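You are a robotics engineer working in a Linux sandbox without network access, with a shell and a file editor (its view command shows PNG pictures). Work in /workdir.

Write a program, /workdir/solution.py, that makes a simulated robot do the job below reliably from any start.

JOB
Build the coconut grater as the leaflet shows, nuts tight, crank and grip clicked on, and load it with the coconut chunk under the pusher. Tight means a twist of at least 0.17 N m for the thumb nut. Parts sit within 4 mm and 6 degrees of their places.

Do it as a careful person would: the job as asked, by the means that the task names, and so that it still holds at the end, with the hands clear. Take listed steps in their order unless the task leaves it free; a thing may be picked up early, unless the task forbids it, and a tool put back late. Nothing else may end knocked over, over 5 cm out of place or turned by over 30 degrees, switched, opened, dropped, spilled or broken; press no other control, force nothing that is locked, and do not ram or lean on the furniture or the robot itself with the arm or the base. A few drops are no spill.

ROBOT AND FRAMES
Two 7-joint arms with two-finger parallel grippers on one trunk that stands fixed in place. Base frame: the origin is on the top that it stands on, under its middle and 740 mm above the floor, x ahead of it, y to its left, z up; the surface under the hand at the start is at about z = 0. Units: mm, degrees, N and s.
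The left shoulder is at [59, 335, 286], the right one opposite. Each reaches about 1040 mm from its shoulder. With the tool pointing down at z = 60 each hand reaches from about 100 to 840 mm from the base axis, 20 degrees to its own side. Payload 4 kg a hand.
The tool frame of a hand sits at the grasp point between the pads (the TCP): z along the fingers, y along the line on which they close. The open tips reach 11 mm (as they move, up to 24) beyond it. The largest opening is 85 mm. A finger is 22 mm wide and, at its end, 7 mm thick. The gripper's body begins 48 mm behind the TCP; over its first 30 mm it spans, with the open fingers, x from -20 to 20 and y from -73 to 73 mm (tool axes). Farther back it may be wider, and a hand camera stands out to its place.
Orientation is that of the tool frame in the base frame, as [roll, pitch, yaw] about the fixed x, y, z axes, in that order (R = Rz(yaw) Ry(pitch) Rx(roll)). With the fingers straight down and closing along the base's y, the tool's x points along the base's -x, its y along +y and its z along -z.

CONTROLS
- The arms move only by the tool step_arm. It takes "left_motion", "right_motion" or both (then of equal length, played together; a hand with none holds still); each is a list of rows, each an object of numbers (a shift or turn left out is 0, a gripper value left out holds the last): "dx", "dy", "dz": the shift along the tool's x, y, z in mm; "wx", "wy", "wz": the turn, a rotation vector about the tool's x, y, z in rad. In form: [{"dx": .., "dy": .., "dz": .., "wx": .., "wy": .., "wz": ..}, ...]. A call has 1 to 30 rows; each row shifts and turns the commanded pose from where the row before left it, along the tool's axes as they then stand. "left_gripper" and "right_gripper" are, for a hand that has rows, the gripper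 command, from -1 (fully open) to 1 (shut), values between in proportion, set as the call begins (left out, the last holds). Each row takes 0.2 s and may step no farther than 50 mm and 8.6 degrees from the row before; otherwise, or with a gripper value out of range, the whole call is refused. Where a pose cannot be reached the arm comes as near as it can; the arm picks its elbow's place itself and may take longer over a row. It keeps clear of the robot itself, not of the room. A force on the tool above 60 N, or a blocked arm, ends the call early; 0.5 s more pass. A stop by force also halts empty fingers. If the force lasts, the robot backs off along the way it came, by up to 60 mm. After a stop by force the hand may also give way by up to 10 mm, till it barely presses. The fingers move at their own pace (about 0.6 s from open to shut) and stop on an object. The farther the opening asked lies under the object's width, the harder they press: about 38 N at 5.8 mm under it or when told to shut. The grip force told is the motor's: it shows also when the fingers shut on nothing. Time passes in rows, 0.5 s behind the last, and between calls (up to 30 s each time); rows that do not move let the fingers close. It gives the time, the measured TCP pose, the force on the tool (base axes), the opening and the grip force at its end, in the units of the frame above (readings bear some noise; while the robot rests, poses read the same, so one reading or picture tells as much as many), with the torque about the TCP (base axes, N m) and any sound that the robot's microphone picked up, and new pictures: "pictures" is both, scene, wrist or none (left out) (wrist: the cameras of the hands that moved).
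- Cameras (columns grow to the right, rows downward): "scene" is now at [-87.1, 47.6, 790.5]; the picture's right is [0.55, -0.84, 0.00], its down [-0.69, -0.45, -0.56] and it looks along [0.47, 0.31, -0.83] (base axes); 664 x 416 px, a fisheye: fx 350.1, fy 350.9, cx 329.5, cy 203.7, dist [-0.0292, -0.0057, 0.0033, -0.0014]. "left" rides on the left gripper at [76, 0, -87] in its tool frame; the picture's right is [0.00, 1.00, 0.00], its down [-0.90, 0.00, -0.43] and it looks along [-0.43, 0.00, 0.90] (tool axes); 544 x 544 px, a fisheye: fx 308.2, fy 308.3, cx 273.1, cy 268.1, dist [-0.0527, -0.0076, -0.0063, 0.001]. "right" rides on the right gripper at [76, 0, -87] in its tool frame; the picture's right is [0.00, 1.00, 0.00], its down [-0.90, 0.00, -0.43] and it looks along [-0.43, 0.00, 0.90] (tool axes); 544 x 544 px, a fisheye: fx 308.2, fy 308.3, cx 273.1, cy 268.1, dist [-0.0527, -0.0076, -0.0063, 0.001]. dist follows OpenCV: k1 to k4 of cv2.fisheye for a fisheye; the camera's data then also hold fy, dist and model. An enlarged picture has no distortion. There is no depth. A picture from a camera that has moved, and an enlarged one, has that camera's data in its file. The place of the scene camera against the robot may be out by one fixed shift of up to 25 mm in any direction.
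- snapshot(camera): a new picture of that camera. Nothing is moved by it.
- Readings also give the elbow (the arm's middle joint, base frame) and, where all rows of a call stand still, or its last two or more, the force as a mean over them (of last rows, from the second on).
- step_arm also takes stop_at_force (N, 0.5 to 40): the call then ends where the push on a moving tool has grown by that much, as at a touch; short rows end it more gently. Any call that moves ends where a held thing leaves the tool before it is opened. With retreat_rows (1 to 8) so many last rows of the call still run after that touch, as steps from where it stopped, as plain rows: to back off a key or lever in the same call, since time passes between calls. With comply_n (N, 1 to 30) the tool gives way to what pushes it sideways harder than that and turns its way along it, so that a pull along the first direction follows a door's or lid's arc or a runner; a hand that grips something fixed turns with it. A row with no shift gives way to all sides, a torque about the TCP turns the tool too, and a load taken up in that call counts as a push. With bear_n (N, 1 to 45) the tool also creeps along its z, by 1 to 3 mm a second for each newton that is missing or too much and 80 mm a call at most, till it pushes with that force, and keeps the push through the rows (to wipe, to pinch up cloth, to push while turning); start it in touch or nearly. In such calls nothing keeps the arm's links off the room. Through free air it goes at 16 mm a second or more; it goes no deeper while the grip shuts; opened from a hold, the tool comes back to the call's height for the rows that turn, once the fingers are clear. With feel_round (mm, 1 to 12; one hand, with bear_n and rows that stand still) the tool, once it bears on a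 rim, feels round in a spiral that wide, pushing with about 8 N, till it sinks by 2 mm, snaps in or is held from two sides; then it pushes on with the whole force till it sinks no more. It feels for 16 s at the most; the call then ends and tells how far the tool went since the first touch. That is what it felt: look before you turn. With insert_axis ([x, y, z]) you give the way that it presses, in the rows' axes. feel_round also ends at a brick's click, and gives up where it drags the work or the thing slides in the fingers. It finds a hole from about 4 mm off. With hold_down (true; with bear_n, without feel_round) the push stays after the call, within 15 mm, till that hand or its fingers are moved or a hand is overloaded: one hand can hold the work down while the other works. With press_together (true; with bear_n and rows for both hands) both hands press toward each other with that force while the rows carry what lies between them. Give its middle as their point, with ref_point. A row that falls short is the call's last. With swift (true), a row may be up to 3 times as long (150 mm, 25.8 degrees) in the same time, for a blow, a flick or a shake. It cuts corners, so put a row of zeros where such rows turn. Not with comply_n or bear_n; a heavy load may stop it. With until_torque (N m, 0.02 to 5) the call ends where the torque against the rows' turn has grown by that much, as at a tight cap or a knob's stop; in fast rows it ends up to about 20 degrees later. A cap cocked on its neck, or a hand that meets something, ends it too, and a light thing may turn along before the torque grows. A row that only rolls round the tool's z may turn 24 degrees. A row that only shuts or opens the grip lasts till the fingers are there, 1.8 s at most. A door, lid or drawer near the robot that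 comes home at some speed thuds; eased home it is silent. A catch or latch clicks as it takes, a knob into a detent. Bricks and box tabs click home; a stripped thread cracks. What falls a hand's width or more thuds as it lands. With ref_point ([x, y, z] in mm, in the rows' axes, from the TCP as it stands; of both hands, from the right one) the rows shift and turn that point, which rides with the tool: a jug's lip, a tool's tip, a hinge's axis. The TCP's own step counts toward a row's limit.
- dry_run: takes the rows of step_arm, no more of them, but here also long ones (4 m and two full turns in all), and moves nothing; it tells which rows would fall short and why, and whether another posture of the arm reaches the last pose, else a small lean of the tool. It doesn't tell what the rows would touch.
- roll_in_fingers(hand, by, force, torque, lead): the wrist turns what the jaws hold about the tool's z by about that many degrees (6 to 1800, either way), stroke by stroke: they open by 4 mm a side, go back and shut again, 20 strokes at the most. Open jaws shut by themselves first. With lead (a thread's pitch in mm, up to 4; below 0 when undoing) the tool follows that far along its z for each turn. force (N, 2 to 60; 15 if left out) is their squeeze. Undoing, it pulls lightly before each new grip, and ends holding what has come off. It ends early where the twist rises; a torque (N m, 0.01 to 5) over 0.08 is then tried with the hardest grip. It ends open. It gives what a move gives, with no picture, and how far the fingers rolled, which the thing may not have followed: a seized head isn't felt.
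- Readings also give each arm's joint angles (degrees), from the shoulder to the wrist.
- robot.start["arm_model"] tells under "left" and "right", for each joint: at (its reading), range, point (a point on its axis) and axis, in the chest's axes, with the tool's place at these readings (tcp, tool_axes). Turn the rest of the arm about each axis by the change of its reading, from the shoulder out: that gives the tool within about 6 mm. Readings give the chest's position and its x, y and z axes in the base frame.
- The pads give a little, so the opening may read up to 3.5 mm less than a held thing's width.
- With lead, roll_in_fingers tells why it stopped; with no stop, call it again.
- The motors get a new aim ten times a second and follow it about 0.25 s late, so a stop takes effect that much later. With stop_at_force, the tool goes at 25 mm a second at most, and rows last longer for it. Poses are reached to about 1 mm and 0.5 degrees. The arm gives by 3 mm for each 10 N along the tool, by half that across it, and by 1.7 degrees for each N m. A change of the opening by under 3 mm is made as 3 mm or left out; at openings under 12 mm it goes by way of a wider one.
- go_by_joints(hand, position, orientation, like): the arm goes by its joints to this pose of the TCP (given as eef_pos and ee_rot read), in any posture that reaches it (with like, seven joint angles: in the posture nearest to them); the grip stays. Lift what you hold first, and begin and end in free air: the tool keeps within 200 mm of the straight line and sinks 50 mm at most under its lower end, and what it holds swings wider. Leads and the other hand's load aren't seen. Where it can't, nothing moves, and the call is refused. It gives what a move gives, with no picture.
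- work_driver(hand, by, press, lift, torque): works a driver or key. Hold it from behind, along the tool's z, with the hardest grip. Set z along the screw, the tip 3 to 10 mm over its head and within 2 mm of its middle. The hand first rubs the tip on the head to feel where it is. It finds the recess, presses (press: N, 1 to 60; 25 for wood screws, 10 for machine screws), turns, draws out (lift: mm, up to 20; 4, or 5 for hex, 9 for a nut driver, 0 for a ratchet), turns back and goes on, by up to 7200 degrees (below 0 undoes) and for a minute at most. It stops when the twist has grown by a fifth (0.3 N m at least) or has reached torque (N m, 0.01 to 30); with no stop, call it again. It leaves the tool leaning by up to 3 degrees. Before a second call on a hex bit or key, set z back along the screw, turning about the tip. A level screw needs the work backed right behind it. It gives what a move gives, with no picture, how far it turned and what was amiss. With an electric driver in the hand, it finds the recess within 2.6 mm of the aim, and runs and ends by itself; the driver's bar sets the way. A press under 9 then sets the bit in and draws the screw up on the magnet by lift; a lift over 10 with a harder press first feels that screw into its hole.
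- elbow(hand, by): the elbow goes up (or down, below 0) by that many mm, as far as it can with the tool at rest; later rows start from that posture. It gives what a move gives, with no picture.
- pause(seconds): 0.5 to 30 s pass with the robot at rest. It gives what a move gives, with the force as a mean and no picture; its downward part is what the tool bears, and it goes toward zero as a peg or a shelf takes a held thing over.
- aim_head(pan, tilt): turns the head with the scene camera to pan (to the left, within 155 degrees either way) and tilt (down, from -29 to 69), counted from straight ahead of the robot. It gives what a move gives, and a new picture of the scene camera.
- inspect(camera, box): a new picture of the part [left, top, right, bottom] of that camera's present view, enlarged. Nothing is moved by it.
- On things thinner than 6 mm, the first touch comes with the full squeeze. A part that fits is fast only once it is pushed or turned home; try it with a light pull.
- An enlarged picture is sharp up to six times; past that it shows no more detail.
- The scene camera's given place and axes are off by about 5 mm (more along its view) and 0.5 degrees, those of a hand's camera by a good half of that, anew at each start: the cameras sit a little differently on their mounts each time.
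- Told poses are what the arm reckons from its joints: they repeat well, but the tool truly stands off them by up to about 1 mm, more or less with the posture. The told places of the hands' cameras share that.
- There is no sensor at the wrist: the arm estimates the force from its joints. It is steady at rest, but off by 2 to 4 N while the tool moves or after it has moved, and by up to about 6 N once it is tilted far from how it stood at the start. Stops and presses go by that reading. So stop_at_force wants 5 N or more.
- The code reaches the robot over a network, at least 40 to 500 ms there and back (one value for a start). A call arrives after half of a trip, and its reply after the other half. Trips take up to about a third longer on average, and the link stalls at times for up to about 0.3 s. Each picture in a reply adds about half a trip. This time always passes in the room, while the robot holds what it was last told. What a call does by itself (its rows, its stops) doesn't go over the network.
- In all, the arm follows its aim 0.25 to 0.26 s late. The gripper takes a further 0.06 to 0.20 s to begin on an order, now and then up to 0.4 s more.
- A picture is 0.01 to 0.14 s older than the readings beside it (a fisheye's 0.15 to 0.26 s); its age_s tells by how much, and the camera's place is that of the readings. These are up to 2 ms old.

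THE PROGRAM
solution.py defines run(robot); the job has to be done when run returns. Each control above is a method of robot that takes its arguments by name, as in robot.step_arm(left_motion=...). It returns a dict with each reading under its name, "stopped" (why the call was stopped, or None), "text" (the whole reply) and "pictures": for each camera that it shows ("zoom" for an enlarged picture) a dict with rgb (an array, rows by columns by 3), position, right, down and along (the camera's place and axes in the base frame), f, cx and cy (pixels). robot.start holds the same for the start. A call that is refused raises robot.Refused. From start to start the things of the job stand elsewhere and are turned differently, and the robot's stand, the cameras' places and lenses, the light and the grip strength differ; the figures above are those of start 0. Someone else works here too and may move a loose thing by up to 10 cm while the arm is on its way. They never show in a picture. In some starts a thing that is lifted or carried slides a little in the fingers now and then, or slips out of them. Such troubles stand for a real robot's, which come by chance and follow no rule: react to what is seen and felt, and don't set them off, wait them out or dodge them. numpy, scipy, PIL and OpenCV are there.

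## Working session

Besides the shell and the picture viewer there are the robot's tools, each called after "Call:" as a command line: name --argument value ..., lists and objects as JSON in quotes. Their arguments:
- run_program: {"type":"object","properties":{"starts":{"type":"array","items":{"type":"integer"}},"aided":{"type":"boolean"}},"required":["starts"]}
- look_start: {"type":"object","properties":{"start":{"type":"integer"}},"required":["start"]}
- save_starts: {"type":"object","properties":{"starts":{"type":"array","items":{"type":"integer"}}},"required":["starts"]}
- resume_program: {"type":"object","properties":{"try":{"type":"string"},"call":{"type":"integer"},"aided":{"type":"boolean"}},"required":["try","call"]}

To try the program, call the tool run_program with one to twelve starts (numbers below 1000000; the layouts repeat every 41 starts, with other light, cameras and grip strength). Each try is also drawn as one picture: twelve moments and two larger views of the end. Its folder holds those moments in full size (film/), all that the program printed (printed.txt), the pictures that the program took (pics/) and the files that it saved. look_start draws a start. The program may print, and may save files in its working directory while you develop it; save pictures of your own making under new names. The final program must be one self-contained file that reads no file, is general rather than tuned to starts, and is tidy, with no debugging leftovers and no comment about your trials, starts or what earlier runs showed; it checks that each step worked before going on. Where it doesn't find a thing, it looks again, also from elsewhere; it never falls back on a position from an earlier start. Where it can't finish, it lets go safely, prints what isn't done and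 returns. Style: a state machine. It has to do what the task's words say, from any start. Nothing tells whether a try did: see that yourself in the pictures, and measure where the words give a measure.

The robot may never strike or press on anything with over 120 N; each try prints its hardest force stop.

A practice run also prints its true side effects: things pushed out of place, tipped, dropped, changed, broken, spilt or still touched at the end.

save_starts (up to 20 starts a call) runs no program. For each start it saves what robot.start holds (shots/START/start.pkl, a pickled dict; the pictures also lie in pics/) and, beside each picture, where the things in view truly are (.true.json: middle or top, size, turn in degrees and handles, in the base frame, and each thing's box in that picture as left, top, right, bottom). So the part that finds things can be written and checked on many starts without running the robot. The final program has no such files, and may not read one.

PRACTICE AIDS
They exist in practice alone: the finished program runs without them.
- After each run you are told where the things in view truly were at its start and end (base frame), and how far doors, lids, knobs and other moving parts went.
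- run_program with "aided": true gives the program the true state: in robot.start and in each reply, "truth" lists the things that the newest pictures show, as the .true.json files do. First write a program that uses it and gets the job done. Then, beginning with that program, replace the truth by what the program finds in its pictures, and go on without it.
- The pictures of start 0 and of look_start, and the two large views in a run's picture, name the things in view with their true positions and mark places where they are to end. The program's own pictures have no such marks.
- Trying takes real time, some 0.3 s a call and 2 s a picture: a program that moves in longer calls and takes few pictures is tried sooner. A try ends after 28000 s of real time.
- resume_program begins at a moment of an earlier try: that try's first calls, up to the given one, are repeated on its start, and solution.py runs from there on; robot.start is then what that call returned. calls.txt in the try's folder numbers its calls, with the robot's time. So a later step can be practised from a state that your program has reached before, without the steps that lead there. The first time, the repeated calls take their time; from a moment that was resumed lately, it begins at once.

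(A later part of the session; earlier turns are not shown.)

```bash
cd /workdir && cat src/a_geom.py src/c_parts.py
```

```text
import copy
import math
from dataclasses import dataclass, field, replace
from enum import Enum, auto
from functools import partial

import cv2
import numpy as np
from scipy.ndimage import binary_fill_holes, binary_opening, median_filter
from scipy.sparse.csgraph import dijkstra
from scipy.spatial import ConvexHull
from scipy.spatial.transform import Rotation

# ----------------------------------------------------------------------------
# Poses are 4 x 4 matrices; lengths are in mm, angles in degrees.
# ----------------------------------------------------------------------------

X, Y, Z = np.eye(3)


def unit(v):
    v = np.asarray(v, float)
    return v / np.maximum(np.linalg.norm(v, axis=-1, keepdims=True), 1e-12)


def pose(position=(0, 0, 0), rotation=None):
    T = np.eye(4)
    T[:3, 3] = position
    if rotation is not None:
        T[:3, :3] = rotation
    return T


def shift(x=0.0, y=0.0, z=0.0):
    return pose((x, y, z))


def turn(axis, degrees):
    return pose(rotation=Rotation.from_rotvec(unit(axis) * math.radians(degrees)).as_matrix())


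def inverse(T):
    return pose(-T[:3, :3].T @ T[:3, 3], T[:3, :3].T)


def apply(T, points):
    return np.asarray(points, float) @ T[:3, :3].T + T[:3, 3]


def moved(T, offset):
    return pose(T[:3, 3] + offset, T[:3, :3])


def from_twist(twist):
    return pose(twist[:3], Rotation.from_rotvec(twist[3:]).as_matrix())


def to_twist(T):
    return np.concatenate([T[:3, 3], Rotation.from_matrix(T[:3, :3]).as_rotvec()])


def gap(A, B):
    """Distance and angle between two poses."""
    twist = to_twist(inverse(A) @ B)
    return np.linalg.norm(twist[:3]), math.degrees(np.linalg.norm(twist[3:]))


def angle_between(a, b):
    return math.degrees(math.acos(np.clip(unit(a) @ unit(b), -1, 1)))


def heading(v):
    return math.degrees(math.atan2(v[1], v[0]))


def wrap(degrees):
    return (degrees + 180) % 360 - 180


def swing(a, b):
    """The least turn that takes direction a to direction b."""
    return turn(np.cross(a, b) + 1e-9 * X, angle_between(a, b))


def tool_pose(position, fingers, camera_side):
    """A tool pose from the way its fingers point and the side that its camera is on."""
    z = unit(fingers)
    x = unit(np.asarray(camera_side, float) - z * (z @ camera_side))
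    return pose(position, np.column_stack([x, np.cross(z, x), z]))


def level(degrees):
    return np.array([math.cos(math.radians(degrees)), math.sin(math.radians(degrees)), 0.0])


# ----------------------------------------------------------------------------
# The gripper and the parts of the kit, each in a frame of its own.
# ----------------------------------------------------------------------------

OPEN = 85.0


def tip_reach(width):
    """How far beyond the TCP the finger tips are at this opening."""
    return 24.2 - 57.15 * (1 - math.sqrt(1 - ((width / 2 - 6.35) / 57.15) ** 2))


def pads(width, layers=(0.4, 7.1)):
    """The pads, in slabs between these distances from the opening."""
    tip = tip_reach(width)
    side = [(11, tip - 37.6)] + [(6 + 5 * math.cos(a), tip - 5 + 5 * math.sin(a)) for a in np.linspace(0, np.pi / 2, 6)]
    side += [(-x, z) for x, z in side[::-1]]
    faces = [sign * (width / 2 + np.array(pair)) for sign in (1, -1) for pair in zip(layers, layers[1:])]
    return [loft([[(0, inner, tip - 15)] * len(side), [(x, inner, z) for x, z in side],
                  [(x, outer, z) for x, z in side], [(0, outer, tip - 15)] * len(side)]) for inner, outer in faces]


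def linkage(width):
    """Triangles round all of the gripper but its pads: what it hides from its own camera."""
    tip, face = tip_reach(width), width / 2
    pieces = [block((-20, -42, -100), (20, 42, -48))]
    for sign in (1, -1):
        sections = [(8, face + 7, face + 14, tip - 6), (9, face + 7, face + 14, tip - 37),
                    (15, face - 1, face + 31, tip - 39), (20, 5, 72, -78)]
        rings = [[(x, sign * a, z), (-x, sign * a, z), (-x, sign * b, z), (x, sign * b, z)] for x, a, b, z in sections]
        pieces.append(loft([[np.mean(rings[0], 0)] * 4, *rings, [np.mean(rings[-1], 0)] * 4]))
    return np.concatenate([p.vertices[p.faces] for p in pieces])


def hand_spheres(width):
    """Spheres (x, y, z, radius) in the tool frame that cover the hand, with a little room to spare."""
    tip, face = tip_reach(width), width / 2
    balls = []
    for s in (1, -1):
        balls += [(x, s * (face + 3.5), tip - back, 3.6) for x in (-7.2, 0, 7.2) for back in (3.8, 12, 22, 33)]
        balls += [(0, s * (face + 7), tip - back, 7.5) for back in (13, 22, 32)]
        knuckle, elbow = np.array([face + 21, tip - 46]), np.array([58 + face * 0.1, -72 - face * 0.35])
        for x in (-6, 6):
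            balls.append((x, s * (face + 7), tip - 44, 9))
            balls += [(x, s * y, z, 10.5) for y, z in np.linspace(knuckle, elbow, 4)]
        balls += [(0, s * 22, -68, 22), (0, s * 24, -90, 25), (64, s * 24, -158, 28)]
    balls += [(0, 0, -68, 22), (0, 0, -120, 42), (0, 0, -155, 46), (-38, 0, -105, 26),
              (88, 0, -104, 25), (55, 0, -116, 16), (64, 0, -158, 28)]
    return np.array(balls)


@dataclass
class Grasp:
    """The tool's pose in a part's frame. A grasp that is not for fitting only serves to set the part down."""
    tool: np.ndarray
    width: float
    opening: float
    cost: float
    fitting: bool = True


def grasps(point, fingers, closing, width, depth, tilts=(0,), spare=14.0, cost=0.0, best_tilt=0.0, side_cost=0.0):
    """Grasps that put a point of the part between the pads, depth mm from their tips.

    The tool is tilted about the closing line, and its camera is on either side, on one of them at an extra cost.
    """
    found = []
    for tilt in tilts:
        z = turn(closing, tilt)[:3, :3] @ fingers
        tip = np.add(point, z * (depth - 6 * abs(math.sin(math.radians(tilt)))))
        for side in (1, -1):
            tool = tool_pose(tip - z * tip_reach(width), z, side * np.cross(closing, z))
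            price = cost + (abs(tilt - best_tilt) / 25) ** 1.5 + (side_cost if side > 0 else 0)
            found.append(Grasp(tool, width, min(width + spare, OPEN), price))
    return found


def all_round(point, closing, width, depth=7.0, step=22.5, cost=0.0):
    """Grasps for setting a part down, from every side round a closing line."""
    first = unit(np.cross(closing, X if abs(closing[0]) < 0.5 else Y))
    return [replace(grasp, fitting=False) for angle in np.arange(0, 360, step)
            for grasp in grasps(point, turn(closing, angle)[:3, :3] @ first, closing, width, depth, cost=cost + 1)]


def shaft_grasps():
    """The drum's shaft, held aslant with a corner of the pads next to the collar."""
    found = []
    for tilt, cost in ((45, 0), (35, 0.6), (55, 0.3), (65, 1.0), (25, 2.0), (75, 2.5), (90, 3.0)):
        z = turn(Y, tilt)[:3, :3] @ -Z
        x = np.cross(Y, z)
        corner = np.array([0, 0, 75.3]) - 6 * x * np.sign(-x[2])
        for side in (1, -1):
            found.append(Grasp(tool_pose(corner + z * (5 - tip_reach(12)), z, side * x), 12, 32, cost))
    return found


def about_z(count):
    return [turn(Z, 360 * k / count) for k in range(count)]


def half_circle(radius, z, side):
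    t = np.linspace(0, np.pi, 17)
    return np.stack([radius * np.cos(t), z + side * radius * np.sin(t)], 1)


def housing(z, side):
    """The half pipe of the cradle or the hood, with its notched end wall."""
    notch = ([(7, z + side * 6.5 * k / 4) for k in range(4)] + [(7 - 14 * k / 8, z + side * 6.5) for k in range(9)]
             + [(-7, z + side * 6.5 * k / 4) for k in (3, 2, 1, 0)])
    outer = half_circle(32, z, side)
    return [arch(half_circle(25.7, z, side), outer, -28, 22), arch(notch, outer, 22, 28)]


def tube(inner, outer, bottom, top, sides):
    return lathe([(inner, bottom), (outer, bottom), (outer, top), (inner, top), (inner, bottom)], sides)


def box(low, high):
    return np.add(high, low) / 2, np.subtract(high, low) / 2, 0.0


def rod(radius, bottom, top, x=0.0, y=0.0):
    return np.array([x, y, (bottom + top) / 2]), np.array([radius, radius, (top - bottom) / 2]), radius


def resting(shape, down):
    """The pose, centred on the origin, in which a shape lies on the table with about that side down."""
    planes = ConvexHull(shape.corners).equations
    plane = planes[(planes[:, :3] @ unit(down)).argmax()]
    T = shift(0, 0, -plane[3]) @ swing(plane[:3], -Z)
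    return moved(T, -apply(T, shape.middle) * (1, 1, 0))


@dataclass(eq=False)
class Kind:
    """A kind of part: its looks, its solids, how it may be held and how it lies on the table.

    paints: (colour, from which z on). downs: the sides that it can lie on, the usual ones first.
    par: the share of its edges that a good picture shows. twin: a turn that looks the same
    from above, and the directions from which it does not.
    """
    label: str
    paints: list
    par: float
    shape: Shape
    solids: list
    symmetries: list
    grasps: list
    downs: list
    usual: int = 1
    turned: bool = False
    twin: tuple = None
    delicate: bool = False

    def __post_init__(self):
        self.rests = [resting(self.shape, down) for down in self.downs]


def make_kinds():
    both = (1, -1)
    leans = (0, 15, -15, 30, -30, 45, -45)
    ends = [(s, 0, 0.9) for s in both]
    return {
        'base': Kind(
            'base', [('green', 0)], 0.7,
            Shape([replace(block((-95, -60, 0), (95, 60, 16), 3.8), lines=[]), tube(14.6, 21.5, 16, 46, 4).placed(shift(40)),
                   tube(29.1, 31.8, 16, 20, 32).placed(shift(-33)),
                   *(mark((40, s * 21.5, 32), s * Y, 3.5) for s in both)]),
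            [box((-95, -60, 0), (95, 60, 16)), box((18.5, -21.5, 16), (61.5, 21.5, 46)), rod(32, 16, 20, -33)],
            about_z(1), grasps((40, 0, 46), -Z, X, 43, 26, (0, 15, -15)), [-Z]),
        'bowl': Kind(
            'catch bowl', [('white', 0)], 0.6,
            Shape([lathe([(0, 0), (26.4, 0), (26.4, 5), (33, 10), (39, 20), (43.1, 42.7), (40, 42.7),
                          (36, 20.5), (30.5, 11.5), (22.4, 4.8), (0, 4.8)], 40)]),
            [rod(27, 0, 8), rod(39, 8, 22), rod(43.3, 22, 42.5)], about_z(12),
            grasps((39.6, 0, 34.5), turn(Y, 10)[:3, :3] @ -Z, turn(Y, 10)[:3, :3] @ X, 4, 8, leans[:5], spare=18),
            [-Z, Z], turned=True),
        'post': Kind(
            'post', [('steel', 0)], 0.85,
            Shape([lathe([(0, 0), (12.5, 0), (13.95, 2), (13.95, 85), (9, 85), (9, 99), (7, 101), (0, 101)], 4),
                   *(mark((0, s * 13.95, 16), s * Y, 4) for s in both)]),
            [box((-14, -14, 0), (14, 14, 85)), box((-9, -9, 85), (9, 9, 101))], about_z(2),
            [g for closing in (X, Y) for g in grasps((0, 0, 74), -Z, closing, 28, 10, leans + (60, -60))
             + all_round((0, 0, 50), closing, 28, step=45)],
            [-Z, X, Y], twin=(turn(Z, 90), [(a, b, 1.3) for a in both for b in both])),
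        'pin': Kind(
            'lock pin', [('steel', -51), ('brass', 0)], 0.75,
            Shape([block((-8.85, -8.85, 0), (8.85, 8.85, 20)), lathe([(0, 0), (2.75, 0), (2.75, -47.6), (1.3, -51.3), (0, -51.3)], 20)]),
            [box((-9, -9, 0), (9, 9, 20)), rod(3, -51, 0)], about_z(4),
            grasps((0, 0, 13.5), -Y, X, 18, 7, (0, 15, 30, 45), best_tilt=20, side_cost=8)
            + all_round((0, 0, 10), X, 18, 5.5),
            [-Y, Z]),
        'cradle': Kind(
            'drum cradle', [('green', 0)], 0.75,
            Shape([*housing(49.5, -1), block((-16.6, -16.6, 0), (16.6, 16.6, 21)),
                   *(block((-12.1, min(29 * s, 66.1 * s), 42.3), (12.1, max(29 * s, 66.1 * s), 49.3), 0.8) for s in both),
                   *(lathe([(0, 49.3), (3, 49.3), (3, 68.8), (2, 69.8), (0, 69.8)], 16).placed(shift(0, s * 56)) for s in both)]),
            [box((-28, -32, 18), (28, 32, 49.5)), box((-17, -17, 0), (17, 17, 18)), box((-12, -66, 42), (12, 66, 49.5)),
             *(rod(3, 49, 70, 0, s * 56) for s in both)], about_z(1),
            grasps((0, 0, 49.5), -Z, X, 56, 34.5, spare=16) + grasps((0, 0, 49.5), -Z, X, 56, 36, (15, -15, 28, -28), spare=16)
            + all_round((0, 0, 26), X, 56, 9, 45) + all_round((0, 0, 9), Y, 33, 6, 45)
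            + [g for s in both for g in all_round((0, 42 * s, 46), X, 24, 5, 45, 1)]
            + [replace(g, fitting=False) for s in both for angle in (45, 90, 135)
               for g in grasps((0, 56 * s, 60), -Z, level(angle), 6, 7, (0, 30, -30, 45, -45), cost=4)],
            [-Z, X, -X, (0, 0.65, -0.76), (0, -0.65, -0.76), (0.6, 0, 0.8), (-0.6, 0, 0.8)],
            twin=(turn(Z, 180), [(s, 0, 1.5) for s in both])),
        'drum': Kind(
            'grater drum', [('steel', 0)], 0.85,
            Shape([lathe([(0, 0), (25.1, 0), (25.1, 53.1), (6, 53.1), (6, 65.3), (10.6, 65.3), (10.6, 68.8), (6, 68.8),
                          (6, 90.2), (4.3, 92.5), (0, 92.5)])]),
            [rod(25, 0, 53), rod(10.6, 65, 69), rod(6, 53, 92.5)], about_z(24),
            shaft_grasps() + all_round((0, 0, 36), X, 50, step=45), [-Z, X], turned=True),
        'hood': Kind(
            'feed hood', [('green', 0)], 0.72,
            Shape([*housing(0, 1), tube(17.2, 20.7, 24, 77.8, 4),
                   *(block((-12.1, min(29 * s, 66.1 * s), 0.2), (12.1, max(29 * s, 66.1 * s), 7.8), 0.8) for s in both),
                   *(mark((0, s * 56, 7.8), Z, 3.7) for s in both)]),
            [box((-28, -32, 0), (28, 32, 18)), box((-28, -26, 18), (28, 26, 32)), box((-21, -21, 32), (21, 21, 78)),
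             box((-12, -66, 0), (12, 66, 8))], about_z(1),
            [g for closing in (X, Y) for g in grasps((0, 0, 62), -Z, closing, 41.5, 12, leans)
             + all_round((0, 0, 52), closing, 41.5, step=45)] + all_round((0, 0, 22), X, 56, 9, 45),
            [-Z, X, -X, Z, (0, 0.84, 0.54), (0, -0.84, 0.54)], twin=(turn(Z, 180), ends)),
        'nut': Kind(
            'thumb nut', [('brass', 0)], 0.88,
            Shape([lathe([(3.3, 0), (8, 0), (8, 12.8), (12.4, 12.8), (12.4, 23.7), (4.3, 23.7), (3.3, 22.7), (3.3, 0)])]),
            [rod(8, 0, 12.6), rod(12.4, 12.6, 24)], about_z(12),
            grasps((0, 0, 18), -Z, X, 24, 8)[:1] + all_round((0, 0, 18), X, 24, 5)[::2],
            [-Z, Z, X, (0.95, 0, -0.32)], turned=True),
        'crank': Kind(
            'crank', [('steel', 0)], 0.68,
            Shape([lathe([(0, 12), (6.2, 12), (6.2, 1.3), (7.8, 0), (11.95, 0), (11.95, 17.3), (11.5, 17.7), (0, 17.7)]),
                   seam(12, 14.4), block((9, -7.5, 0), (78, 7.5, 9), 1.1),
                   lathe([(0, 9), (3.5, 9), (3.5, 29.4), (2.5, 31.4), (0, 31.4)], 20).placed(shift(69))]),
            [rod(12, 0, 17.7), box((9, -7.5, 0), (78, 7.5, 9)), rod(3.5, 9, 31.5, 69)], about_z(1),
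            [g for up in both for g in grasps((0, 0, 21), -up * Y, up * X, 24, 10, (0, 15, 30), best_tilt=15, side_cost=1.5)]
            + all_round((30, 0, 4.5), Z, 9, 5) + all_round((30, 0, 4.5), Y, 15, 3, 45),
            [(0.06, -1, 0), (0.06, 1, 0), -Z, (-0.2, 0, 1)], usual=2),
        'grip': Kind(
            'crank grip', [('wood', 0)], 0.8,
            Shape([lathe([(0, 20), (4.3, 20), (4.3, 1.5), (5.9, 0), (10.1, 0), (10.6, 0.5), (10.6, 25.7), (12.1, 36.2),
                          (9.5, 43.8), (8.3, 45.1), (0, 45.1)]), seam(10.65, 25.7)]),
            [rod(11, 0, 28), rod(12, 28, 45)], about_z(24),
            grasps((0, 0, 14.5), -Y, X, 21, 8.5, (15, 30, 45), best_tilt=30, side_cost=1.5) + all_round((0, 0, 16), X, 21, 6),
            [(0, -1, -0.04), -Z, Z], turned=True),
        'chunk': Kind(
            'coconut chunk', [('white', 0), ('brown', 20.7)], 0.88,
            Shape([block((-11.9, -11.9, 0), (11.9, 11.9, 20.8), 2), block((-11.9, -11.9, 20.8), (11.9, 11.9, 23.6), 1.2)]),
            [box((-12, -12, 0), (12, 12, 24))], about_z(4),
            grasps((0, 0, 23.6), -Z, X, 24, 6.5, leans)[::2] + all_round((0, 0, 12), X, 24, 5)[::2],
            [-Z, X, Z], delicate=True),
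        'pusher': Kind(
            'pusher', [('wood', 0)], 0.82,
            Shape([block((-16, -16, 0), (16, 16, 39.8)),
                   lathe([(0, 39.8), (8, 39.8), (8, 51), (14, 54), (14, 64), (8, 69), (0, 69)])]),
            [box((-16, -16, 0), (16, 16, 40)), rod(14, 40, 69)], about_z(4),
            grasps((0, 0, 40), -Z, X, 32, 7.5, leans)[::2] + all_round((0, 0, 24), X, 32)[::2],
            [-Z, X, Z]),
    }
```

```bash
cd /workdir && cat src/h_scene.py src/f_arm.py
```

```text
# ----------------------------------------------------------------------------
# What is known about the table: the furniture, the parts and their places.
# ----------------------------------------------------------------------------

STAND = Solids().add(np.eye(4), [
    rod(52, 0, 25), rod(30, 0, 400), rod(30, 400, 800), box((-20, -30, 0), (70, 30, 110)),
    *(rod(61, 0, 340, 60, y) for y in (330, -330))])


@dataclass(eq=False)
class Part:
    """A part, with its seat on its host and the way (in the host's frame) and length of its travel there.

    play: how far it may sit off its seat, along and about its own axes. turns: the turns
    about its seat in which it may be brought, if not just those in which it looks the same.
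    peg: if it goes onto a peg of its host, the radius of a ball that holds this peg.
    """
    kind: Kind
    host: 'Part' = None
    seat: np.ndarray = None
    travel: float = 0.0
    way: np.ndarray = field(default_factory=lambda: -Z)
    fastening: str = 'rests'
    turns: list = None
    swings: bool = False
    peg: float = 0.0
    play: tuple = (1.2, 1.2, 1.0, 1.2, 1.2, 2.0)

    pose: np.ndarray = None
    held: np.ndarray = None
    lost: bool = True
    doubtful: bool = False
    checked: bool = False
    fitted: bool = False
    moves: int = 0
    misses: int = 0
    failures: list = field(default_factory=list)
    rivals: list = field(default_factory=list)

    @property
    def known(self):
        return not self.lost and (self.host is None or not self.fitted or self.host.known)

    @property
    def target(self):
        return self.host.pose @ self.seat

    @property
    def ideal(self):
        return self.pose if self.host is None else self.host.ideal @ self.seat

    @property
    def inward(self):
        return self.host.pose[:3, :3] @ self.way

    @property
    def peg_middle(self):
        """In the host's frame."""
        return self.seat[:3, 3] - self.way * self.travel / 2

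    @property
    def swung(self):
        """By how many degrees the part stands turned about its seat."""
        return heading((inverse(self.ideal) @ self.pose)[:3, 0])

    @property
    def lineage(self):
        """The parts that carry this one, from the base up, and itself."""
        return [self] if self.host is None else self.host.lineage + [self]

    @property
    def middle(self):
        return apply(self.pose, self.kind.shape.middle)

    def corners(self, T=None):
        return apply(self.pose if T is None else T, self.kind.shape.corners)

    def swing_range(self):
        """The poses to which the part may have swung since it was last seen."""
        if not self.swings:
            return [self.pose]
        angles = np.sign(self.swung or 1) * np.arange(max(abs(self.swung), 24), -36, -12)
        return [self.target @ turn(Z, angle) for angle in angles]

    def extent(self):
        return np.concatenate([self.corners(T) for T in self.swing_range()])


def leaflet():
    """The parts in the order of the leaflet's steps."""
    kinds = make_kinds()
    base = Part(kinds['base'], fitted=True, play=(2, 2, 0.5, 0, 0, 1))
    bowl = Part(kinds['bowl'], base, shift(-33, 0, 16), 5)
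    post = Part(kinds['post'], base, shift(40, 0, 16), 30, play=(0.6, 0.6, 0.4, 0.6, 0.6, 1.2))
    pin = Part(kinds['pin'], base, shift(40, -21.5, 32) @ turn(X, 90), 51, Y, play=(0.8, 0.8, 1.5, 1, 1, 6))
    cradle = Part(kinds['cradle'], post, shift(0, 0, 85), 16, peg=22, play=(1.2, 1.2, 0.6, 1.5, 1.5, 3.5))
    drum = Part(kinds['drum'], cradle, shift(-34, 0, 49.3) @ turn(Y, 90), 25, play=(0.6, 0.6, 1.5, 0.8, 0.8, 0))
    hood = Part(kinds['hood'], cradle, shift(0, 0, 49.5), 25, play=(0.8, 0.8, 0.6, 0.7, 0.7, 1))
    nuts = [Part(kinds['nut'], cradle, shift(0, y, 57.5), 12.5, fastening='screws', turns=about_z(2), peg=10)
            for y in (-56, 56)]
    crank = Part(kinds['crank'], drum, shift(0, 0, 78.5), 14, fastening='clicks', swings=True, peg=22,
                 turns=[turn(Z, angle) for angle in range(-120, 121, 30)], play=(0.7, 0.7, 1, 1, 1, 1.5))
    grip = Part(kinds['grip'], crank, shift(69, 0, 9.2), 22.5, fastening='clicks', peg=22)
    chunk = Part(kinds['chunk'], hood, shift(0, 0, 24.5), 54, fastening='drops', play=(2.5, 2.5, 1, 3, 3, 6))
    pusher = Part(kinds['pusher'], hood, shift(0, 0, 48.2), 30, fastening='drops', play=(1.2, 1.2, 1.2, 2, 2, 3))
    return [base, bowl, post, pin, cradle, drum, hood, *nuts, crank, grip, chunk, pusher]


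class Scene:
    def __init__(self):
        self.parts = leaflet()
        self.furniture = Solids()
        self.clutter = Solids().add(np.eye(4), [box((0, -900, 0), (700, 900, 170))])
        self.area = self.heights = None
        self.lookouts, self.decoys = [], []

    @property
    def base(self):
        return self.parts[0]

    @property
    def hood(self):
        return self.parts[-1].host

    @property
    def grip(self):
        return self.parts[-3]

    @property
    def due(self):
        return next((part for part in self.parts if not part.fitted), None)

    def furnish(self, ys, fronts):
        """Sets up the walls beside the table's edges, the leaflets that lean at its back, and the robot's stand."""
        left, right = ys[-1] + 8, ys[0] + 5
        self.furniture = Solids().add(np.eye(4), [
            box((-900, left, -100), (1100, left + 200, 1600)), box((-900, right - 200, -100), (1100, right, 1600)),
            box((fronts.max() + 190, -900, -100), (1200, 900, 1600))]) + STAND
        for span in np.array_split(np.arange(len(ys)), min(len(ys), 6)):
            self.furniture.add(shift(fronts[span].min() + 3) @ turn(Y, 26.6),
                               [box((0, ys[span[0]] - 15, -20), (120, ys[span[-1]] + 15, 300))])
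        x, y = GRID[..., 0], GRID[..., 1]
        self.area = (y > right + 20) & (y < left - 16) & (x < np.interp(y, ys, fronts) - 8) & (x > -20)
        depths = 30 + (np.median(fronts) - 30) * np.array([0.25, 0.75])
        self.lookouts = [np.array([x, y, 20]) for k, y in enumerate(np.linspace(left - 155, right + 150, 4))
                         for x in np.roll(depths, k)]

    def sort_clutter(self):
        """Takes the parts that have been found off the map of heights; the rest of it is clutter."""
        cells = GRID[::3, ::3].reshape(-1, 1, 3) + np.array([8, 30, 55])[:, None] * Z
        near = self.solids(lambda part: part.known).clearance(cells, np.zeros(3)) < 22
        self.heights[near.reshape(self.heights.shape)] = 0
        self.clutter = Solids().add(np.eye(4), boxes_round(self.heights))
        for decoy in self.decoys:
            self.clutter.add(decoy.pose, decoy.kind.solids)

    def solids(self, chosen):
        solids = Solids()
        for part in self.parts:
            if part.pose is not None and part.held is None and chosen(part):
                solids.add(part.pose, part.kind.solids)
        return solids

    def around(self, but=None):
        """All that stands round the grater."""
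        return self.furniture + self.clutter + self.solids(lambda p: not p.fitted and p is not but)

    def built(self, but=None):
        return self.solids(lambda p: p.fitted and but not in p.lineage)

    def workspace(self):
        """The room that the grater will take, with that for sliding in the pin, the crank and its grip."""
        return Solids().add(self.base.pose, [box((-95, -60, 0), (95, 60, 60)), box((-5, -150, 0), (85, 70, 280)),
                                             box((85, -45, 0), (230, 45, 280))])

    def group(self, part):
        """The part and all that is fitted on it."""
        return [p for p in self.parts if p is part or (p.fitted and part in p.lineage)]

    def appearance(self, part):
        """The part's kind, in the shape that it has with all that is fitted on it."""
        group = self.group(part)
        if len(group) == 1:
            return part.kind
        pieces = [piece.placed(inverse(part.pose) @ p.pose) for p in group for piece in p.kind.shape.pieces]
        return replace(part.kind, shape=Shape(pieces))

    def move(self, part, T):
        if part.pose is not None:
            for p in self.group(part)[1:]:
                p.pose = T @ inverse(part.pose) @ p.pose
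        part.pose = T

    def ahead(self, part):
        """A copy of the scene as it will be when that part is due."""
        scene = copy.copy(self)
        scene.parts = [copy.copy(p) for p in self.parts]
        for k, p in enumerate(scene.parts[1:], 1):
            p.host = scene.parts[self.parts.index(p.host)]
            if k < self.parts.index(part) and not p.fitted:
                p.pose, p.fitted, p.held = p.target, True, None
        return scene

    def screened(self, view, *shown):
        """The view, knowing that parts near the ones shown may hide them."""
        near = [p for p in self.parts if p.known and p not in shown and np.linalg.norm(p.middle - shown[0].middle) < 260]
        twin = copy.copy(view)
        twin.screens = np.concatenate([view.screens] + [apply(p.pose, p.kind.shape.triangles) for p in near])
        return twin


# ----------------------------------------------------------------------------
# Moving an arm and looking through its camera.
# ----------------------------------------------------------------------------

class Link:
    """The robot and its latest readings."""

    def __init__(self, robot):
        self.robot, self.readings = robot, dict(robot.start)
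        self.heard = ''

    def call(self, control, **arguments):
        reply = getattr(self.robot, control)(**arguments)
        self.readings.update(reply)
        self.heard += ' '.join(line for line in reply['text'].splitlines() if line.startswith('heard'))
        return reply


def between(A, B, shares):
    """Poses on the straight way from A to B."""
    twist = to_twist(inverse(A) @ B)
    return [A @ from_twist(share * twist) for share in shares]


def eased(A, B, stride):
    """Rows of at most stride mm and a few degrees from A to B, starting and ending gently."""
    distance, angle = gap(A, B)
    count = math.ceil(max(distance / stride, angle / 4.5, 1e-3))
    weights = np.array([0.5] + [1.0] * (count - 1) + [0.35, 0.15])
    return between(A, B, np.cumsum(weights) / weights.sum())


def paced(A, B, stride):
    count = math.ceil(max(gap(A, B)[0] / stride, gap(A, B)[1] / 3, 1e-3))
    return between(A, B, np.arange(1, count + 1) / count)


class Arm:
    def __init__(self, link, side):
        self.link, self.side = link, side
        self.chain = Chain(link.readings, side)
        self.aim = self.tool
        self.lens = View(link.readings['pictures'][side])
        self.camera = inverse(self.tool) @ self.lens.told
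        self.mount = np.eye(4)
        self.load = np.zeros((0, 4))
        self.way_out, self.shunned, self.balked = [], [], None
        self.rest = np.radians([0, -15, 0, 68, 0, 92, 0]) * self.chain.signs

    def reading(self, name):
        return np.array(self.link.readings[f'{self.side}_{name}'], float)

    @property
    def tool(self):
        return pose(self.reading('eef_pos'), Rotation.from_euler('xyz', self.reading('ee_rot'), degrees=True).as_matrix())

    @property
    def joints(self):
        return np.radians(self.reading('joint angles'))

    @property
    def width(self):
        return float(np.clip(self.reading('grip_width'), 0, OPEN))

    @property
    def force(self):
        return self.reading('wrist_force')

    @property
    def resting(self):
        return bool(np.abs(self.joints - self.rest).max() < 0.2)

    def tool_at(self, joints):
        return self.chain.forward(joints[None])[0][0]

    def spheres(self):
        return np.concatenate([hand_spheres(self.width), self.load])

    def shuns(self, tools):
        """Tells which poses of the tool are like one that the robot has refused to go to."""
        like = np.zeros(tools.shape[:-2], bool)
        for T in self.shunned:
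            like |= (np.linalg.norm((tools - T)[..., :3, 3], axis=-1) < 25) & ((tools * T)[..., :3, :3].sum((-1, -2)) > 2.93)
        return like

    def screens(self):
        """The triangles of the gripper, in its own frame."""
        return np.concatenate([linkage(self.width), Shape(pads(self.width)).triangles])

    def follow(self, poses, width=None, **options):
        """Goes through the poses, one a row. Tells why the arm was stopped, if it was."""
        if width is not None:
            options[f'{self.side}_gripper'] = float(np.clip(1 - 2 * width / OPEN, -1, 1))
        for first in range(0, len(poses), 30):
            rows = []
            for T in poses[first:first + 30]:
                twist = to_twist(inverse(self.aim) @ T).round(7)
                rows.append(dict(zip(('dx', 'dy', 'dz', 'wx', 'wy', 'wz'), twist.tolist())))
                self.aim = T
            stopped = self.link.call('step_arm', **{f'{self.side}_motion': rows}, **options)['stopped']
            if stopped:
                self.aim = self.tool
                return stopped
        return None

    def glide(self, *targets, stride=28.0, width=None):
        """Goes through free air, straight from target to target."""
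        poses = [T for A, B in zip((self.aim, *targets), targets) for T in eased(A, B, stride)]
        stopped = self.follow(poses + poses[-1:], width)
        if stopped or gap(self.tool, targets[-1])[0] > 4:
            self.aim = self.tool
            raise Mishap(f'the {self.side} arm did not get through')

    def feel(self, target, force, stride=5.0):
        """Goes slowly toward the target; tells whether something stopped it."""
        return bool(self.follow(paced(self.aim, target, stride), stop_at_force=force))

    def set_jaws(self, width):
        self.follow([self.aim] * 3, width)

    def back_out(self):
        """Goes gently back along the way that the hand came in by."""
        self.aim, targets, self.way_out = self.tool, self.way_out, []
        return not any(self.feel(target, 25) for target in targets)

    def go(self, goal):
        """Goes straight to a posture by the joints, in legs so short that the robot keeps to that way."""
        start, self.balked = self.joints, None
        count = math.ceil((np.abs(goal - start) / np.radians((40, 40, 40, 40, 40, 40, 80))).max())
        for joints in np.linspace(start, goal, count + 1)[1:]:
            T = self.tool_at(joints)
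            angles = Rotation.from_matrix(T[:3, :3]).as_euler('xyz', degrees=True)
            try:
                stopped = self.link.call('go_by_joints', hand=self.side, position=T[:3, 3].tolist(),
                                         orientation=angles.tolist(), like=np.degrees(joints).tolist())['stopped']
            except self.link.robot.Refused:
                self.balked = joints
                return False
            self.aim = self.tool
            if stopped:
                raise Mishap(f'the {self.side} arm was stopped on its way')
            if np.abs(self.joints - joints).max() > 0.2:
                return False
        return True

    def look(self, points):
        """An enlarged picture that holds these points."""
        self.lens.pose = self.tool @ self.camera @ self.mount
        pixels = np.clip(self.lens.project(points), 0, self.lens.size - 1)
        side = int(np.clip(np.ptp(pixels, axis=0).max() + 24, 110, self.lens.size.min()))
        corner = np.clip((pixels.min(0) + pixels.max(0) - side) // 2, 0, self.lens.size - side).astype(int)
        reply = self.link.call('inspect', camera=self.side, box=[*corner.tolist(), *(corner + side).tolist()])
        return self.view(reply['pictures']['zoom'])

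    def look_wide(self):
        return self.view(self.link.call('snapshot', camera=self.side)['pictures'][self.side])

    def view(self, picture):
        view = View(picture, self.mount)
        view.screens = apply(self.tool, self.screens())
        return view

    def calibrate(self):
        """Finds how the camera sits on the hand from where it sees the open pads, with their rubber faces."""
        width, self.mount = float(self.reading('grip_width')), np.eye(4)
        views = [self.look(apply(self.tool, pad.vertices)) for pad in pads(width)]
        shape, camera = Shape(pads(width, (0.4, 1.95, 7.1))), views[0].told
        for view in views:
            view.screens = np.zeros((0, 3, 3))
        seen, _ = locate(views, shape, self.tool, (2.5, 2.5, 4.5, 0, 0, 0), camera, seeds=5)
        local = inverse(camera) @ self.tool
        sights = [(view, shape, lambda values: camera @ from_twist(values) @ local) for view in views]
        error, score = fit(sights, (3, 3, 5, 0.005, 0.005, 0.005), (0.7, 0.5, 0.35, 0.35),
                           to_twist(inverse(camera) @ seen @ inverse(local)))
        if score > 0.6:
            self.mount = inverse(from_twist(error))
        return score > 0.6


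class Mishap(Exception):
    """Something did not go as planned."""
```

```bash
cd /workdir && cat src/j_body.py src/d_view.py
```

```text
# ----------------------------------------------------------------------------
# The two arms moving about, and looking for the parts.
# ----------------------------------------------------------------------------

class Body:
    def __init__(self, robot, scene):
        self.link, self.scene = Link(robot), scene
        self.arms = [Arm(self.link, side) for side in ('left', 'right')]

    def other(self, arm):
        return self.arms[arm is self.arms[0]]

    def travel(self, arm, joints):
        """Takes the arm to a posture, if there is a way; after a refusal it keeps farther from the other arm."""
        other = self.other(arm)
        for margin in (0, 35, 70):
            if np.abs(arm.joints - joints).max() < 0.01:
                return True
            solids = self.scene.around() + self.scene.built() + arm_solids(other, other.joints, margin=margin)
            way = route(arm, arm.joints, joints, solids)
            if way is None and self.edge_away(arm, solids):
                way = route(arm, arm.joints, joints, solids)
            if way is None:
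                return False
            if all(arm.go(posture) for posture in way):
                return True
            if other.resting and np.array_equal(arm.balked, joints) and joints is not arm.rest:
                arm.shunned.append(arm.tool_at(joints))
                return False
        return False

    def edge_away(self, arm, solids):
        """Moves a hemmed-in hand a short straight way to where it has more room; tells whether it did."""
        ways = [Z, -arm.tool[:3, 2]] + [unit(level(a) + rise * Z) for a in range(0, 360, 45) for rise in (0, 1)]
        ends = np.array([moved(arm.tool, 70 * way) for way in ways])
        here = room_toward(arm, arm.tool[None], solids)[0]
        room = np.where(room_toward(arm, ends, solids) > min(here, 5) - 1, room_toward(arm, ends, solids, 0.8), -np.inf)
        if not room.max() > here + 5:
            return False
        arm.feel(ends[room.argmax()], 15)
        return True

    def park(self, arm):
        return arm.resting or self.travel(arm, arm.rest)

    def park_both(self):
        return all([self.park(arm) for arm in self.arms + self.arms[:1]][1:])

    def reach(self, arm, joints):
        """Parks the other arm and takes this one to a posture, by way of its own rest if need be."""
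        if arm.shuns(arm.tool_at(joints)) or not (self.park(self.other(arm)) or self.park_both()):
            return False
        if self.travel(arm, joints):
            return True
        return not (arm.resting or arm.shuns(arm.tool_at(joints))) and self.park(arm) and self.travel(arm, joints)

    def see(self, target, distance, slants):
        """Brings a hand's camera to where it sees a point from about one of the slants; gives that arm."""
        solids, choices = self.scene.around() + self.scene.built(), []
        for arm in self.arms:
            other = self.other(arm)
            tools, prices = vantages(arm, target, distance, slants)
            prices = prices + crowding(room_for(np.stack([tools, tools], 1), arm.spheres(), solids) - 5, 20)
            found = postures(arm, tools[:, None], prices, solids + arm_solids(other, other.rest), 200)
            totals = found.price + effort(arm.joints[None], found.first)[0] + (0 if other.resting else 1)
            choices += [(totals[k], arm, found.first[k]) for k in np.argsort(totals)[:3]]
        return next((arm for _, arm, joints in sorted(choices, key=lambda c: c[0]) if self.reach(arm, joints)), None)


class Scout:
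    """Finds the parts on the table."""

    FAIR, SURE = 0.66, 0.92

    def __init__(self, body, scene):
        self.body, self.scene = body, scene
        self.sightings = []

    def overview(self, arm):
        other = self.body.other(arm)
        return Overview(arm.look_wide(), (STAND + arm_solids(other, other.joints)).hulls())

    def look_over(self, target, distance, slant, all_rests=False):
        """Looks for the missing parts round a point, enlarging each thing that is not yet known."""
        scene = self.scene
        arm = self.body.see(target, distance, [slant])
        if arm is None:
            return None
        overview, tried = self.overview(arm), []
        kinds = dict.fromkeys(scene.appearance(part) for part in scene.parts if part.lost)
        wanted = [(kind, rest) for kind in kinds for rest in kind.rests[:None if all_rests else kind.usual]]
        for _ in range(20):
            known = [part.corners() for part in scene.parts if part.known] + \
                    [apply(s.pose, s.kind.shape.corners) for s in self.sightings if s.merit > self.SURE]
            blob = next((b for b in overview.blobs(scene.area, known) if np.linalg.norm(b.mean(0) - target) < 0.57 * distance
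                         and all(np.linalg.norm(b.mean(0) - middle) > 6 for middle in tried)), None)
            if blob is None:
                break
            tried.append(blob.mean(0))
            self.examine(arm, blob, wanted)
        return overview

    def look_over_plate(self, slant):
        """Looks whether a missing part has fallen on the base's plate."""
        scene = self.scene
        arm = self.body.see(scene.base.middle, 340, [slant])
        if arm is None:
            return
        view = arm.look(scene.base.corners())
        known = [apply(part.pose, piece.vertices) for part in scene.parts[1:] if part.known
                 for piece in part.kind.shape.pieces if len(piece.vertices)]
        wanted = [(part.kind, rest) for part in scene.parts if part.lost for rest in part.kind.rests]
        for blob in plate_blobs(view, scene.base.pose, known):
            self.examine(arm, blob, wanted)

    def examine(self, arm, blob, wanted):
        view = arm.look(np.concatenate([blob + 14 * level(angle) for angle in range(0, 360, 90)]))
        sighting = recognise(view, blob, wanted)
        if sighting and sighting.merit > self.FAIR:
            self.sightings.append(sighting)

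    def assign(self):
        """Takes the best sightings for the missing parts; tells whether there was any."""
        scene, found = self.scene, False
        for sighting in sorted(self.sightings, key=lambda s: -s.merit):
            part = next((p for p in scene.parts if p.lost and p.kind.label == sighting.kind.label), None)
            if part is None:
                continue
            taken = [p for p in scene.parts if p.known] + [decoy for decoy in scene.decoys if decoy.kind is part.kind]
            if not any(sighting.clashes(other) for other in taken):
                self.sightings.remove(sighting)
                part.doubtful = bool(sighting.merit < self.SURE or sighting.rivals or part.kind.twin or part is scene.base)
                scene.move(part, sighting.pose)
                part.rivals, part.lost, part.checked, found = sighting.rivals, False, False, True
        if found:
            scene.sort_clutter()
        return found

    def study(self, part):
        """Looks closely, and aslant, whether a part is what it was taken for and which way round it lies."""
        kind, poses = self.scene.appearance(part), [part.pose, *part.rivals]
        slants = [apply(turn(level(a), 38 if part.rivals else 25), Z) for a in range(0, 360, 90)]
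        if kind.twin:
            slants = unit(kind.twin[1]) @ part.pose[:3, :3].T
        merit = votes = 0.0

        def refined(T):
            found, score = locate([view], kind.shape, T, on_table(kind, T, 3.5, 5))
            return Sighting(kind, found if score > 0.6 * kind.par else T, merit_of(view, kind, found, score))

        for _ in range(3 if kind.twin else 2):
            arm = self.body.see(part.middle, 250 + 0.8 * kind.shape.radius, slants)
            if arm is None:
                return True
            view = arm.look(np.concatenate([apply(T, kind.shape.corners) for T in poses]))
            view = self.scene.screened(view, *self.scene.group(part))
            pair = [max(map(refined, poses), key=lambda sighting: sighting.merit)]
            if kind.twin:
                pair.append(refined(pair[0].pose @ kind.twin[0]))
            votes += preference(view, kind.shape, pair[0].pose, pair[1].pose) if kind.twin else 100
            merit, poses = max(merit, *(sighting.merit for sighting in pair)), [pair[0].pose]
            if merit > 0.85 and abs(votes) > 20:
                break
            slants = [s for s in slants if angle_between(s, view.eye - part.middle) > 30] or slants
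        self.scene.move(part, pair[0 if votes > 0 else 1].pose)
        return merit > 0.75


# ----------------------------------------------------------------------------
# Pictures, and the fitting of shapes to the edges in them.
# ----------------------------------------------------------------------------

class View:
    """A picture with its camera; mount is the correction of the camera's told pose."""

    def __init__(self, picture, mount=None):
        axes = np.column_stack([picture['right'], picture['down'], picture['along']])
        self.told = pose(picture['position'], Rotation.from_matrix(axes).as_matrix())
        self.pose = self.told if mount is None else self.told @ mount
        self.focal = np.array([picture['f'], picture.get('fy', picture['f'])], float)
        self.centre = np.array([picture['cx'], picture['cy']], float)
        self.dist = picture.get('dist') if picture.get('model') == 'fisheye' else None
        self.rgb = np.ascontiguousarray(picture['rgb'][..., :3])
        self.size = np.array(self.rgb.shape[1::-1])
        self.screens = np.zeros((0, 3, 3))
        self.cache = {}

    @property
    def eye(self):
        return self.pose[:3, 3]

    def project(self, points):
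        p = (np.asarray(points, float) - self.eye) @ self.pose[:3, :3]
        if self.dist is None:
            return p[..., :2] / np.maximum(p[..., 2:], 1e-3) * self.focal + self.centre
        r = np.maximum(np.linalg.norm(p[..., :2], axis=-1, keepdims=True), 1e-9)
        t = np.arctan2(r, p[..., 2:])
        bent = t * (1 + sum(k * t ** (2 * i + 2) for i, k in enumerate(self.dist)))
        return p[..., :2] / r * bent * self.focal + self.centre

    def on_plane(self, pixels, height):
        """Where pixels of an enlarged picture meet a level plane."""
        flat = (np.asarray(pixels, float) - self.centre) / self.focal
        rays = np.concatenate([flat, np.ones_like(flat[..., :1])], -1) @ self.pose[:3, :3].T
        return self.eye + rays * (height - self.eye[2]) / np.minimum(rays[..., 2:], -1e-3)

    def shows(self, pixels, margin=2):
        return ((pixels >= margin) & (pixels <= self.size - 1 - margin)).all(-1)

    def scale(self, point):
        """Pixels to the mm at that point."""
        return self.focal[0] / max((point - self.eye) @ self.pose[:3, 2], 20.0)

    def smooth(self, sigma):
        """The blurred picture, as brightness and two colour differences."""
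        if sigma not in self.cache:
            tone = np.log(cv2.GaussianBlur(self.rgb.astype(np.float32), (0, 0), sigma) + 25)
            mix = np.array([[0.3, 0.45, 0.25], [1.2, -1.2, 0], [0.4, 0.4, -0.8]], np.float32)
            self.cache[sigma] = tone @ (100 * mix.T)
        return self.cache[sigma]

    def sample(self, pixels, sigma):
        grid = pixels.reshape(len(pixels), -1, 2).astype(np.float32)
        values = cv2.remap(self.smooth(sigma), grid, None, cv2.INTER_LINEAR, borderMode=cv2.BORDER_REPLICATE)
        return values.reshape(*pixels.shape[:-1], 3)


@dataclass
class Match:
    """Edge points of a shape and the picture edges found beside them."""
    points: np.ndarray
    normals: np.ndarray
    targets: np.ndarray
    weights: np.ndarray
    silhouette: np.ndarray
    scale: float

    def errors(self, view, T):
        """Distances in mm from the projected points to their edges."""
        return ((view.project(apply(T, self.points)) - self.targets) * self.normals).sum(1) / self.scale


def match_edges(view, shape, T, reach, count=420):
    """Looks for picture edges within reach (mm) of the shape's edges at pose T."""
    points, directions, silhouette = shape.outline(apply(inverse(T), view.eye), count)
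    world = apply(T, points)
    pixels = view.project(world)
    tangents = view.project(apply(T, points + 0.5 * directions)) - pixels
    scale = view.scale(apply(T, shape.middle))
    keep = view.shows(pixels, 4) & (np.linalg.norm(tangents, axis=1) > 0.1 * scale)
    keep[keep] = unhidden(world[keep], view.eye, view.screens)
    points, pixels, tangents, silhouette = points[keep], pixels[keep], unit(tangents[keep]), silhouette[keep]
    normals = tangents[:, ::-1] * (1, -1)
    if not len(points):
        return Match(points, normals, pixels, np.zeros(0), silhouette, scale)
    span = max(reach * scale, 2.0)
    stride = 0.5 if span < 8 else 1.0
    sigma = 0.9 if span < 12 else 1.6
    offsets = np.arange(-math.ceil(span / stride) - 2, math.ceil(span / stride) + 3) * stride
    grid = (pixels[:, None, None] + offsets[:, None, None] * normals[:, None, None]
            + np.array([-2.0, 0.0, 2.0])[:, None] * sigma * tangents[:, None, None])
    profile = view.sample(grid, sigma).mean(2)
    slope = np.linalg.norm(profile[:, 2:] - profile[:, :-2], axis=2) * sigma / stride
    before, here, after = slope[:, :-2], slope[:, 1:-1], slope[:, 2:]
    offsets = offsets[2:-2]
    contrast = np.clip((here - 1.5) / 4.0, 0, 1) * (here >= before) * (here > after)
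    merit = contrast * here ** 0.3 * np.exp(-1.5 * (offsets / span) ** 2)
    rows, best = np.arange(len(points)), merit.argmax(1)
    a, b, c = before[rows, best], here[rows, best], after[rows, best]
    found = offsets[best] + stride * np.clip(0.5 * (a - c) / np.minimum(a - 2 * b + c, -1e-6), -0.5, 0.5)
    return Match(points, normals, pixels + found[:, None] * normals, contrast[rows, best], silhouette, scale)


def edge_maps(view, blur):
    """For each of eight directions, how near each pixel is to an edge that faces that way."""
    if ('maps', blur) not in view.cache:
        tone = view.smooth(0.9 if blur < 2.5 else 1.3)
        gx, gy = (cv2.Sobel(tone, cv2.CV_32F, *order, scale=0.25) for order in ((1, 0), (0, 1)))
        xx, yy, xy = (gx * gx).sum(2), (gy * gy).sum(2), (gx * gy).sum(2)
        facing = 0.5 * np.arctan2(2 * xy, xx - yy)
        slope = np.sqrt(xx + yy) * (0.9 if blur < 2.5 else 1.3)
        u, v = np.meshgrid(*(np.arange(n, dtype=np.float32) for n in view.size))
        ridge = np.ones(slope.shape, bool)
        for s in (1, -1):
            ridge &= slope >= cv2.remap(slope, u + s * np.cos(facing), v + s * np.sin(facing), cv2.INTER_LINEAR)
        strength = np.clip((slope - 2.0) / 5.0, 0, 1) * ridge
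        maps = []
        for k in range(8):
            wide = cv2.dilate(strength * np.clip((np.cos(2 * (facing - k * np.pi / 8)) - 0.5) / 0.35, 0, 1).astype(np.float32),
                              cv2.getStructuringElement(cv2.MORPH_ELLIPSE, (2 * round(blur) + 1,) * 2))
            maps.append(cv2.GaussianBlur(wide, (0, 0), 0.6 * blur))
        view.cache['maps', blur] = np.array(maps)
    return view.cache['maps', blur]


def scan(view, shape, poses, tolerance, count=160):
    """Scores poses of a shape that lie close together by the picture edges under its edges."""
    middle = poses[len(poses) // 2]
    points, directions, _ = shape.outline(apply(inverse(middle), view.eye), count)
    world = apply(middle, points)
    keep = view.shows(view.project(world)) & unhidden(world, view.eye, view.screens)
    if keep.sum() < 12:
        return np.zeros(len(poses))
    maps = edge_maps(view, max(1, round(tolerance * view.scale(apply(middle, shape.middle)))))
    rotations, origins = poses[:, :3, :3].transpose(0, 2, 1), poses[:, None, :3, 3]
    pixels = view.project(points[keep] @ rotations + origins)
    tangents = view.project((points + directions)[keep] @ rotations + origins) - pixels
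    bins = np.round(np.arctan2(tangents[..., 0], -tangents[..., 1]) * 8 / np.pi).astype(int) % 8
    u, v = np.clip(np.round(pixels), 0, view.size - 1).astype(int).transpose(2, 0, 1)
    return maps[bins, v, u].mean(1)


def fit(sights, spread, reaches, start=None):
    """Finds the values that lay shapes on their edges, and the share of edge points that agree.

    A sight is (view, shape, place); place(values) gives the shape's pose. The values are
    expected within spread of zero.
    """
    spread = np.asarray(spread, float)
    values = np.zeros(len(spread)) if start is None else np.array(start, float)
    free = np.flatnonzero(spread)
    prior = 1 / spread[free] ** 2

    def errors(at):
        return np.concatenate([m.errors(view, place(at)) for m, (view, _, place) in zip(matches, sights)])

    for reach in reaches:
        matches = [match_edges(view, shape, place(values), reach) for view, shape, place in sights]
        trust = np.concatenate([m.weights * np.where(m.silhouette, 1.0, 0.6) for m in matches])
        if len(trust) < 12:
            return values, 0.0
        blur = np.concatenate([np.full(len(m.weights), max(0.35 * reach, 0.6 / m.scale)) for m in matches])
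        miss = errors(values)
        nudges = 0.01 * spread[free, None] * np.eye(len(spread))[free]
        slopes = np.stack([(errors(values + d) - miss) / d.sum() for d in nudges], 1)
        for _ in range(3):
            weights = 0.15 * trust / (blur * (1 + (miss / blur) ** 2)) ** 2
            change = -np.linalg.solve(slopes.T @ (slopes * weights[:, None]) + np.diag(prior),
                                      slopes.T @ (weights * miss) + prior * values[free])
            values[free] += change
            miss = miss + slopes @ change
    near = np.concatenate([np.full(len(m.weights), max(0.5, 1.0 / m.scale)) for m in matches])
    return values, float(np.concatenate([m.weights for m in matches]) @ (np.abs(miss) < near) / max(len(miss), 40))


def locate(views, shape, guess, spread, frame=None, seeds=3):
    """Refines a pose; spread is how far it may be off along and about the axes of frame (mm, degrees)."""
    frame = shift(*apply(guess, shape.middle)) if frame is None else frame
    spread = np.concatenate([spread[:3], np.radians(spread[3:])])
    local = inverse(frame) @ guess

    def place(values):
        return frame @ from_twist(values) @ local

    lever = np.linalg.norm(apply(local, shape.corners), axis=1).max()
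    extents = 2 * spread * (1, 1, 1, lever, lever, lever)
    pitch = 0.9
    while np.prod(2 * (extents // pitch) + 1) > 4000:
        pitch *= 1.15
    axes = [np.arange(-(e // pitch), e // pitch + 1) * pitch for e in extents]
    grid = np.stack(np.meshgrid(*axes, indexing='ij'), -1).reshape(-1, 6)
    twists = grid / (1, 1, 1, lever, lever, lever)
    moves = np.tile(np.eye(4), (len(grid), 1, 1))
    moves[:, :3, 3], moves[:, :3, :3] = twists[:, :3], Rotation.from_rotvec(twists[:, 3:]).as_matrix()
    merit = sum(scan(view, shape, frame @ moves @ local, 0.6 * pitch) for view in views) / len(views)
    merit -= 0.01 * ((twists / np.maximum(spread, 1e-9)) ** 2).sum(1)
    results = []
    for _ in range(seeds):
        k = merit.argmax()
        if results and merit[k] < 0.75 * top:
            break
        top = merit[k] if not results else top
        reaches = [r for r in (3.0, 2.0) if r < 1.5 * pitch] + [1.4, 1.0, 0.7]
        values, score = fit([(view, shape, place) for view in views], spread, reaches, twists[k])
        results.append((score - 0.005 * ((values / np.maximum(spread, 1e-9)) ** 2).sum(), score, place(values)))
        merit[np.linalg.norm(grid - grid[k], axis=1) < 2.1 * pitch] = -1
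    _, score, found = max(results, key=lambda r: r[0])
    return found, score
```

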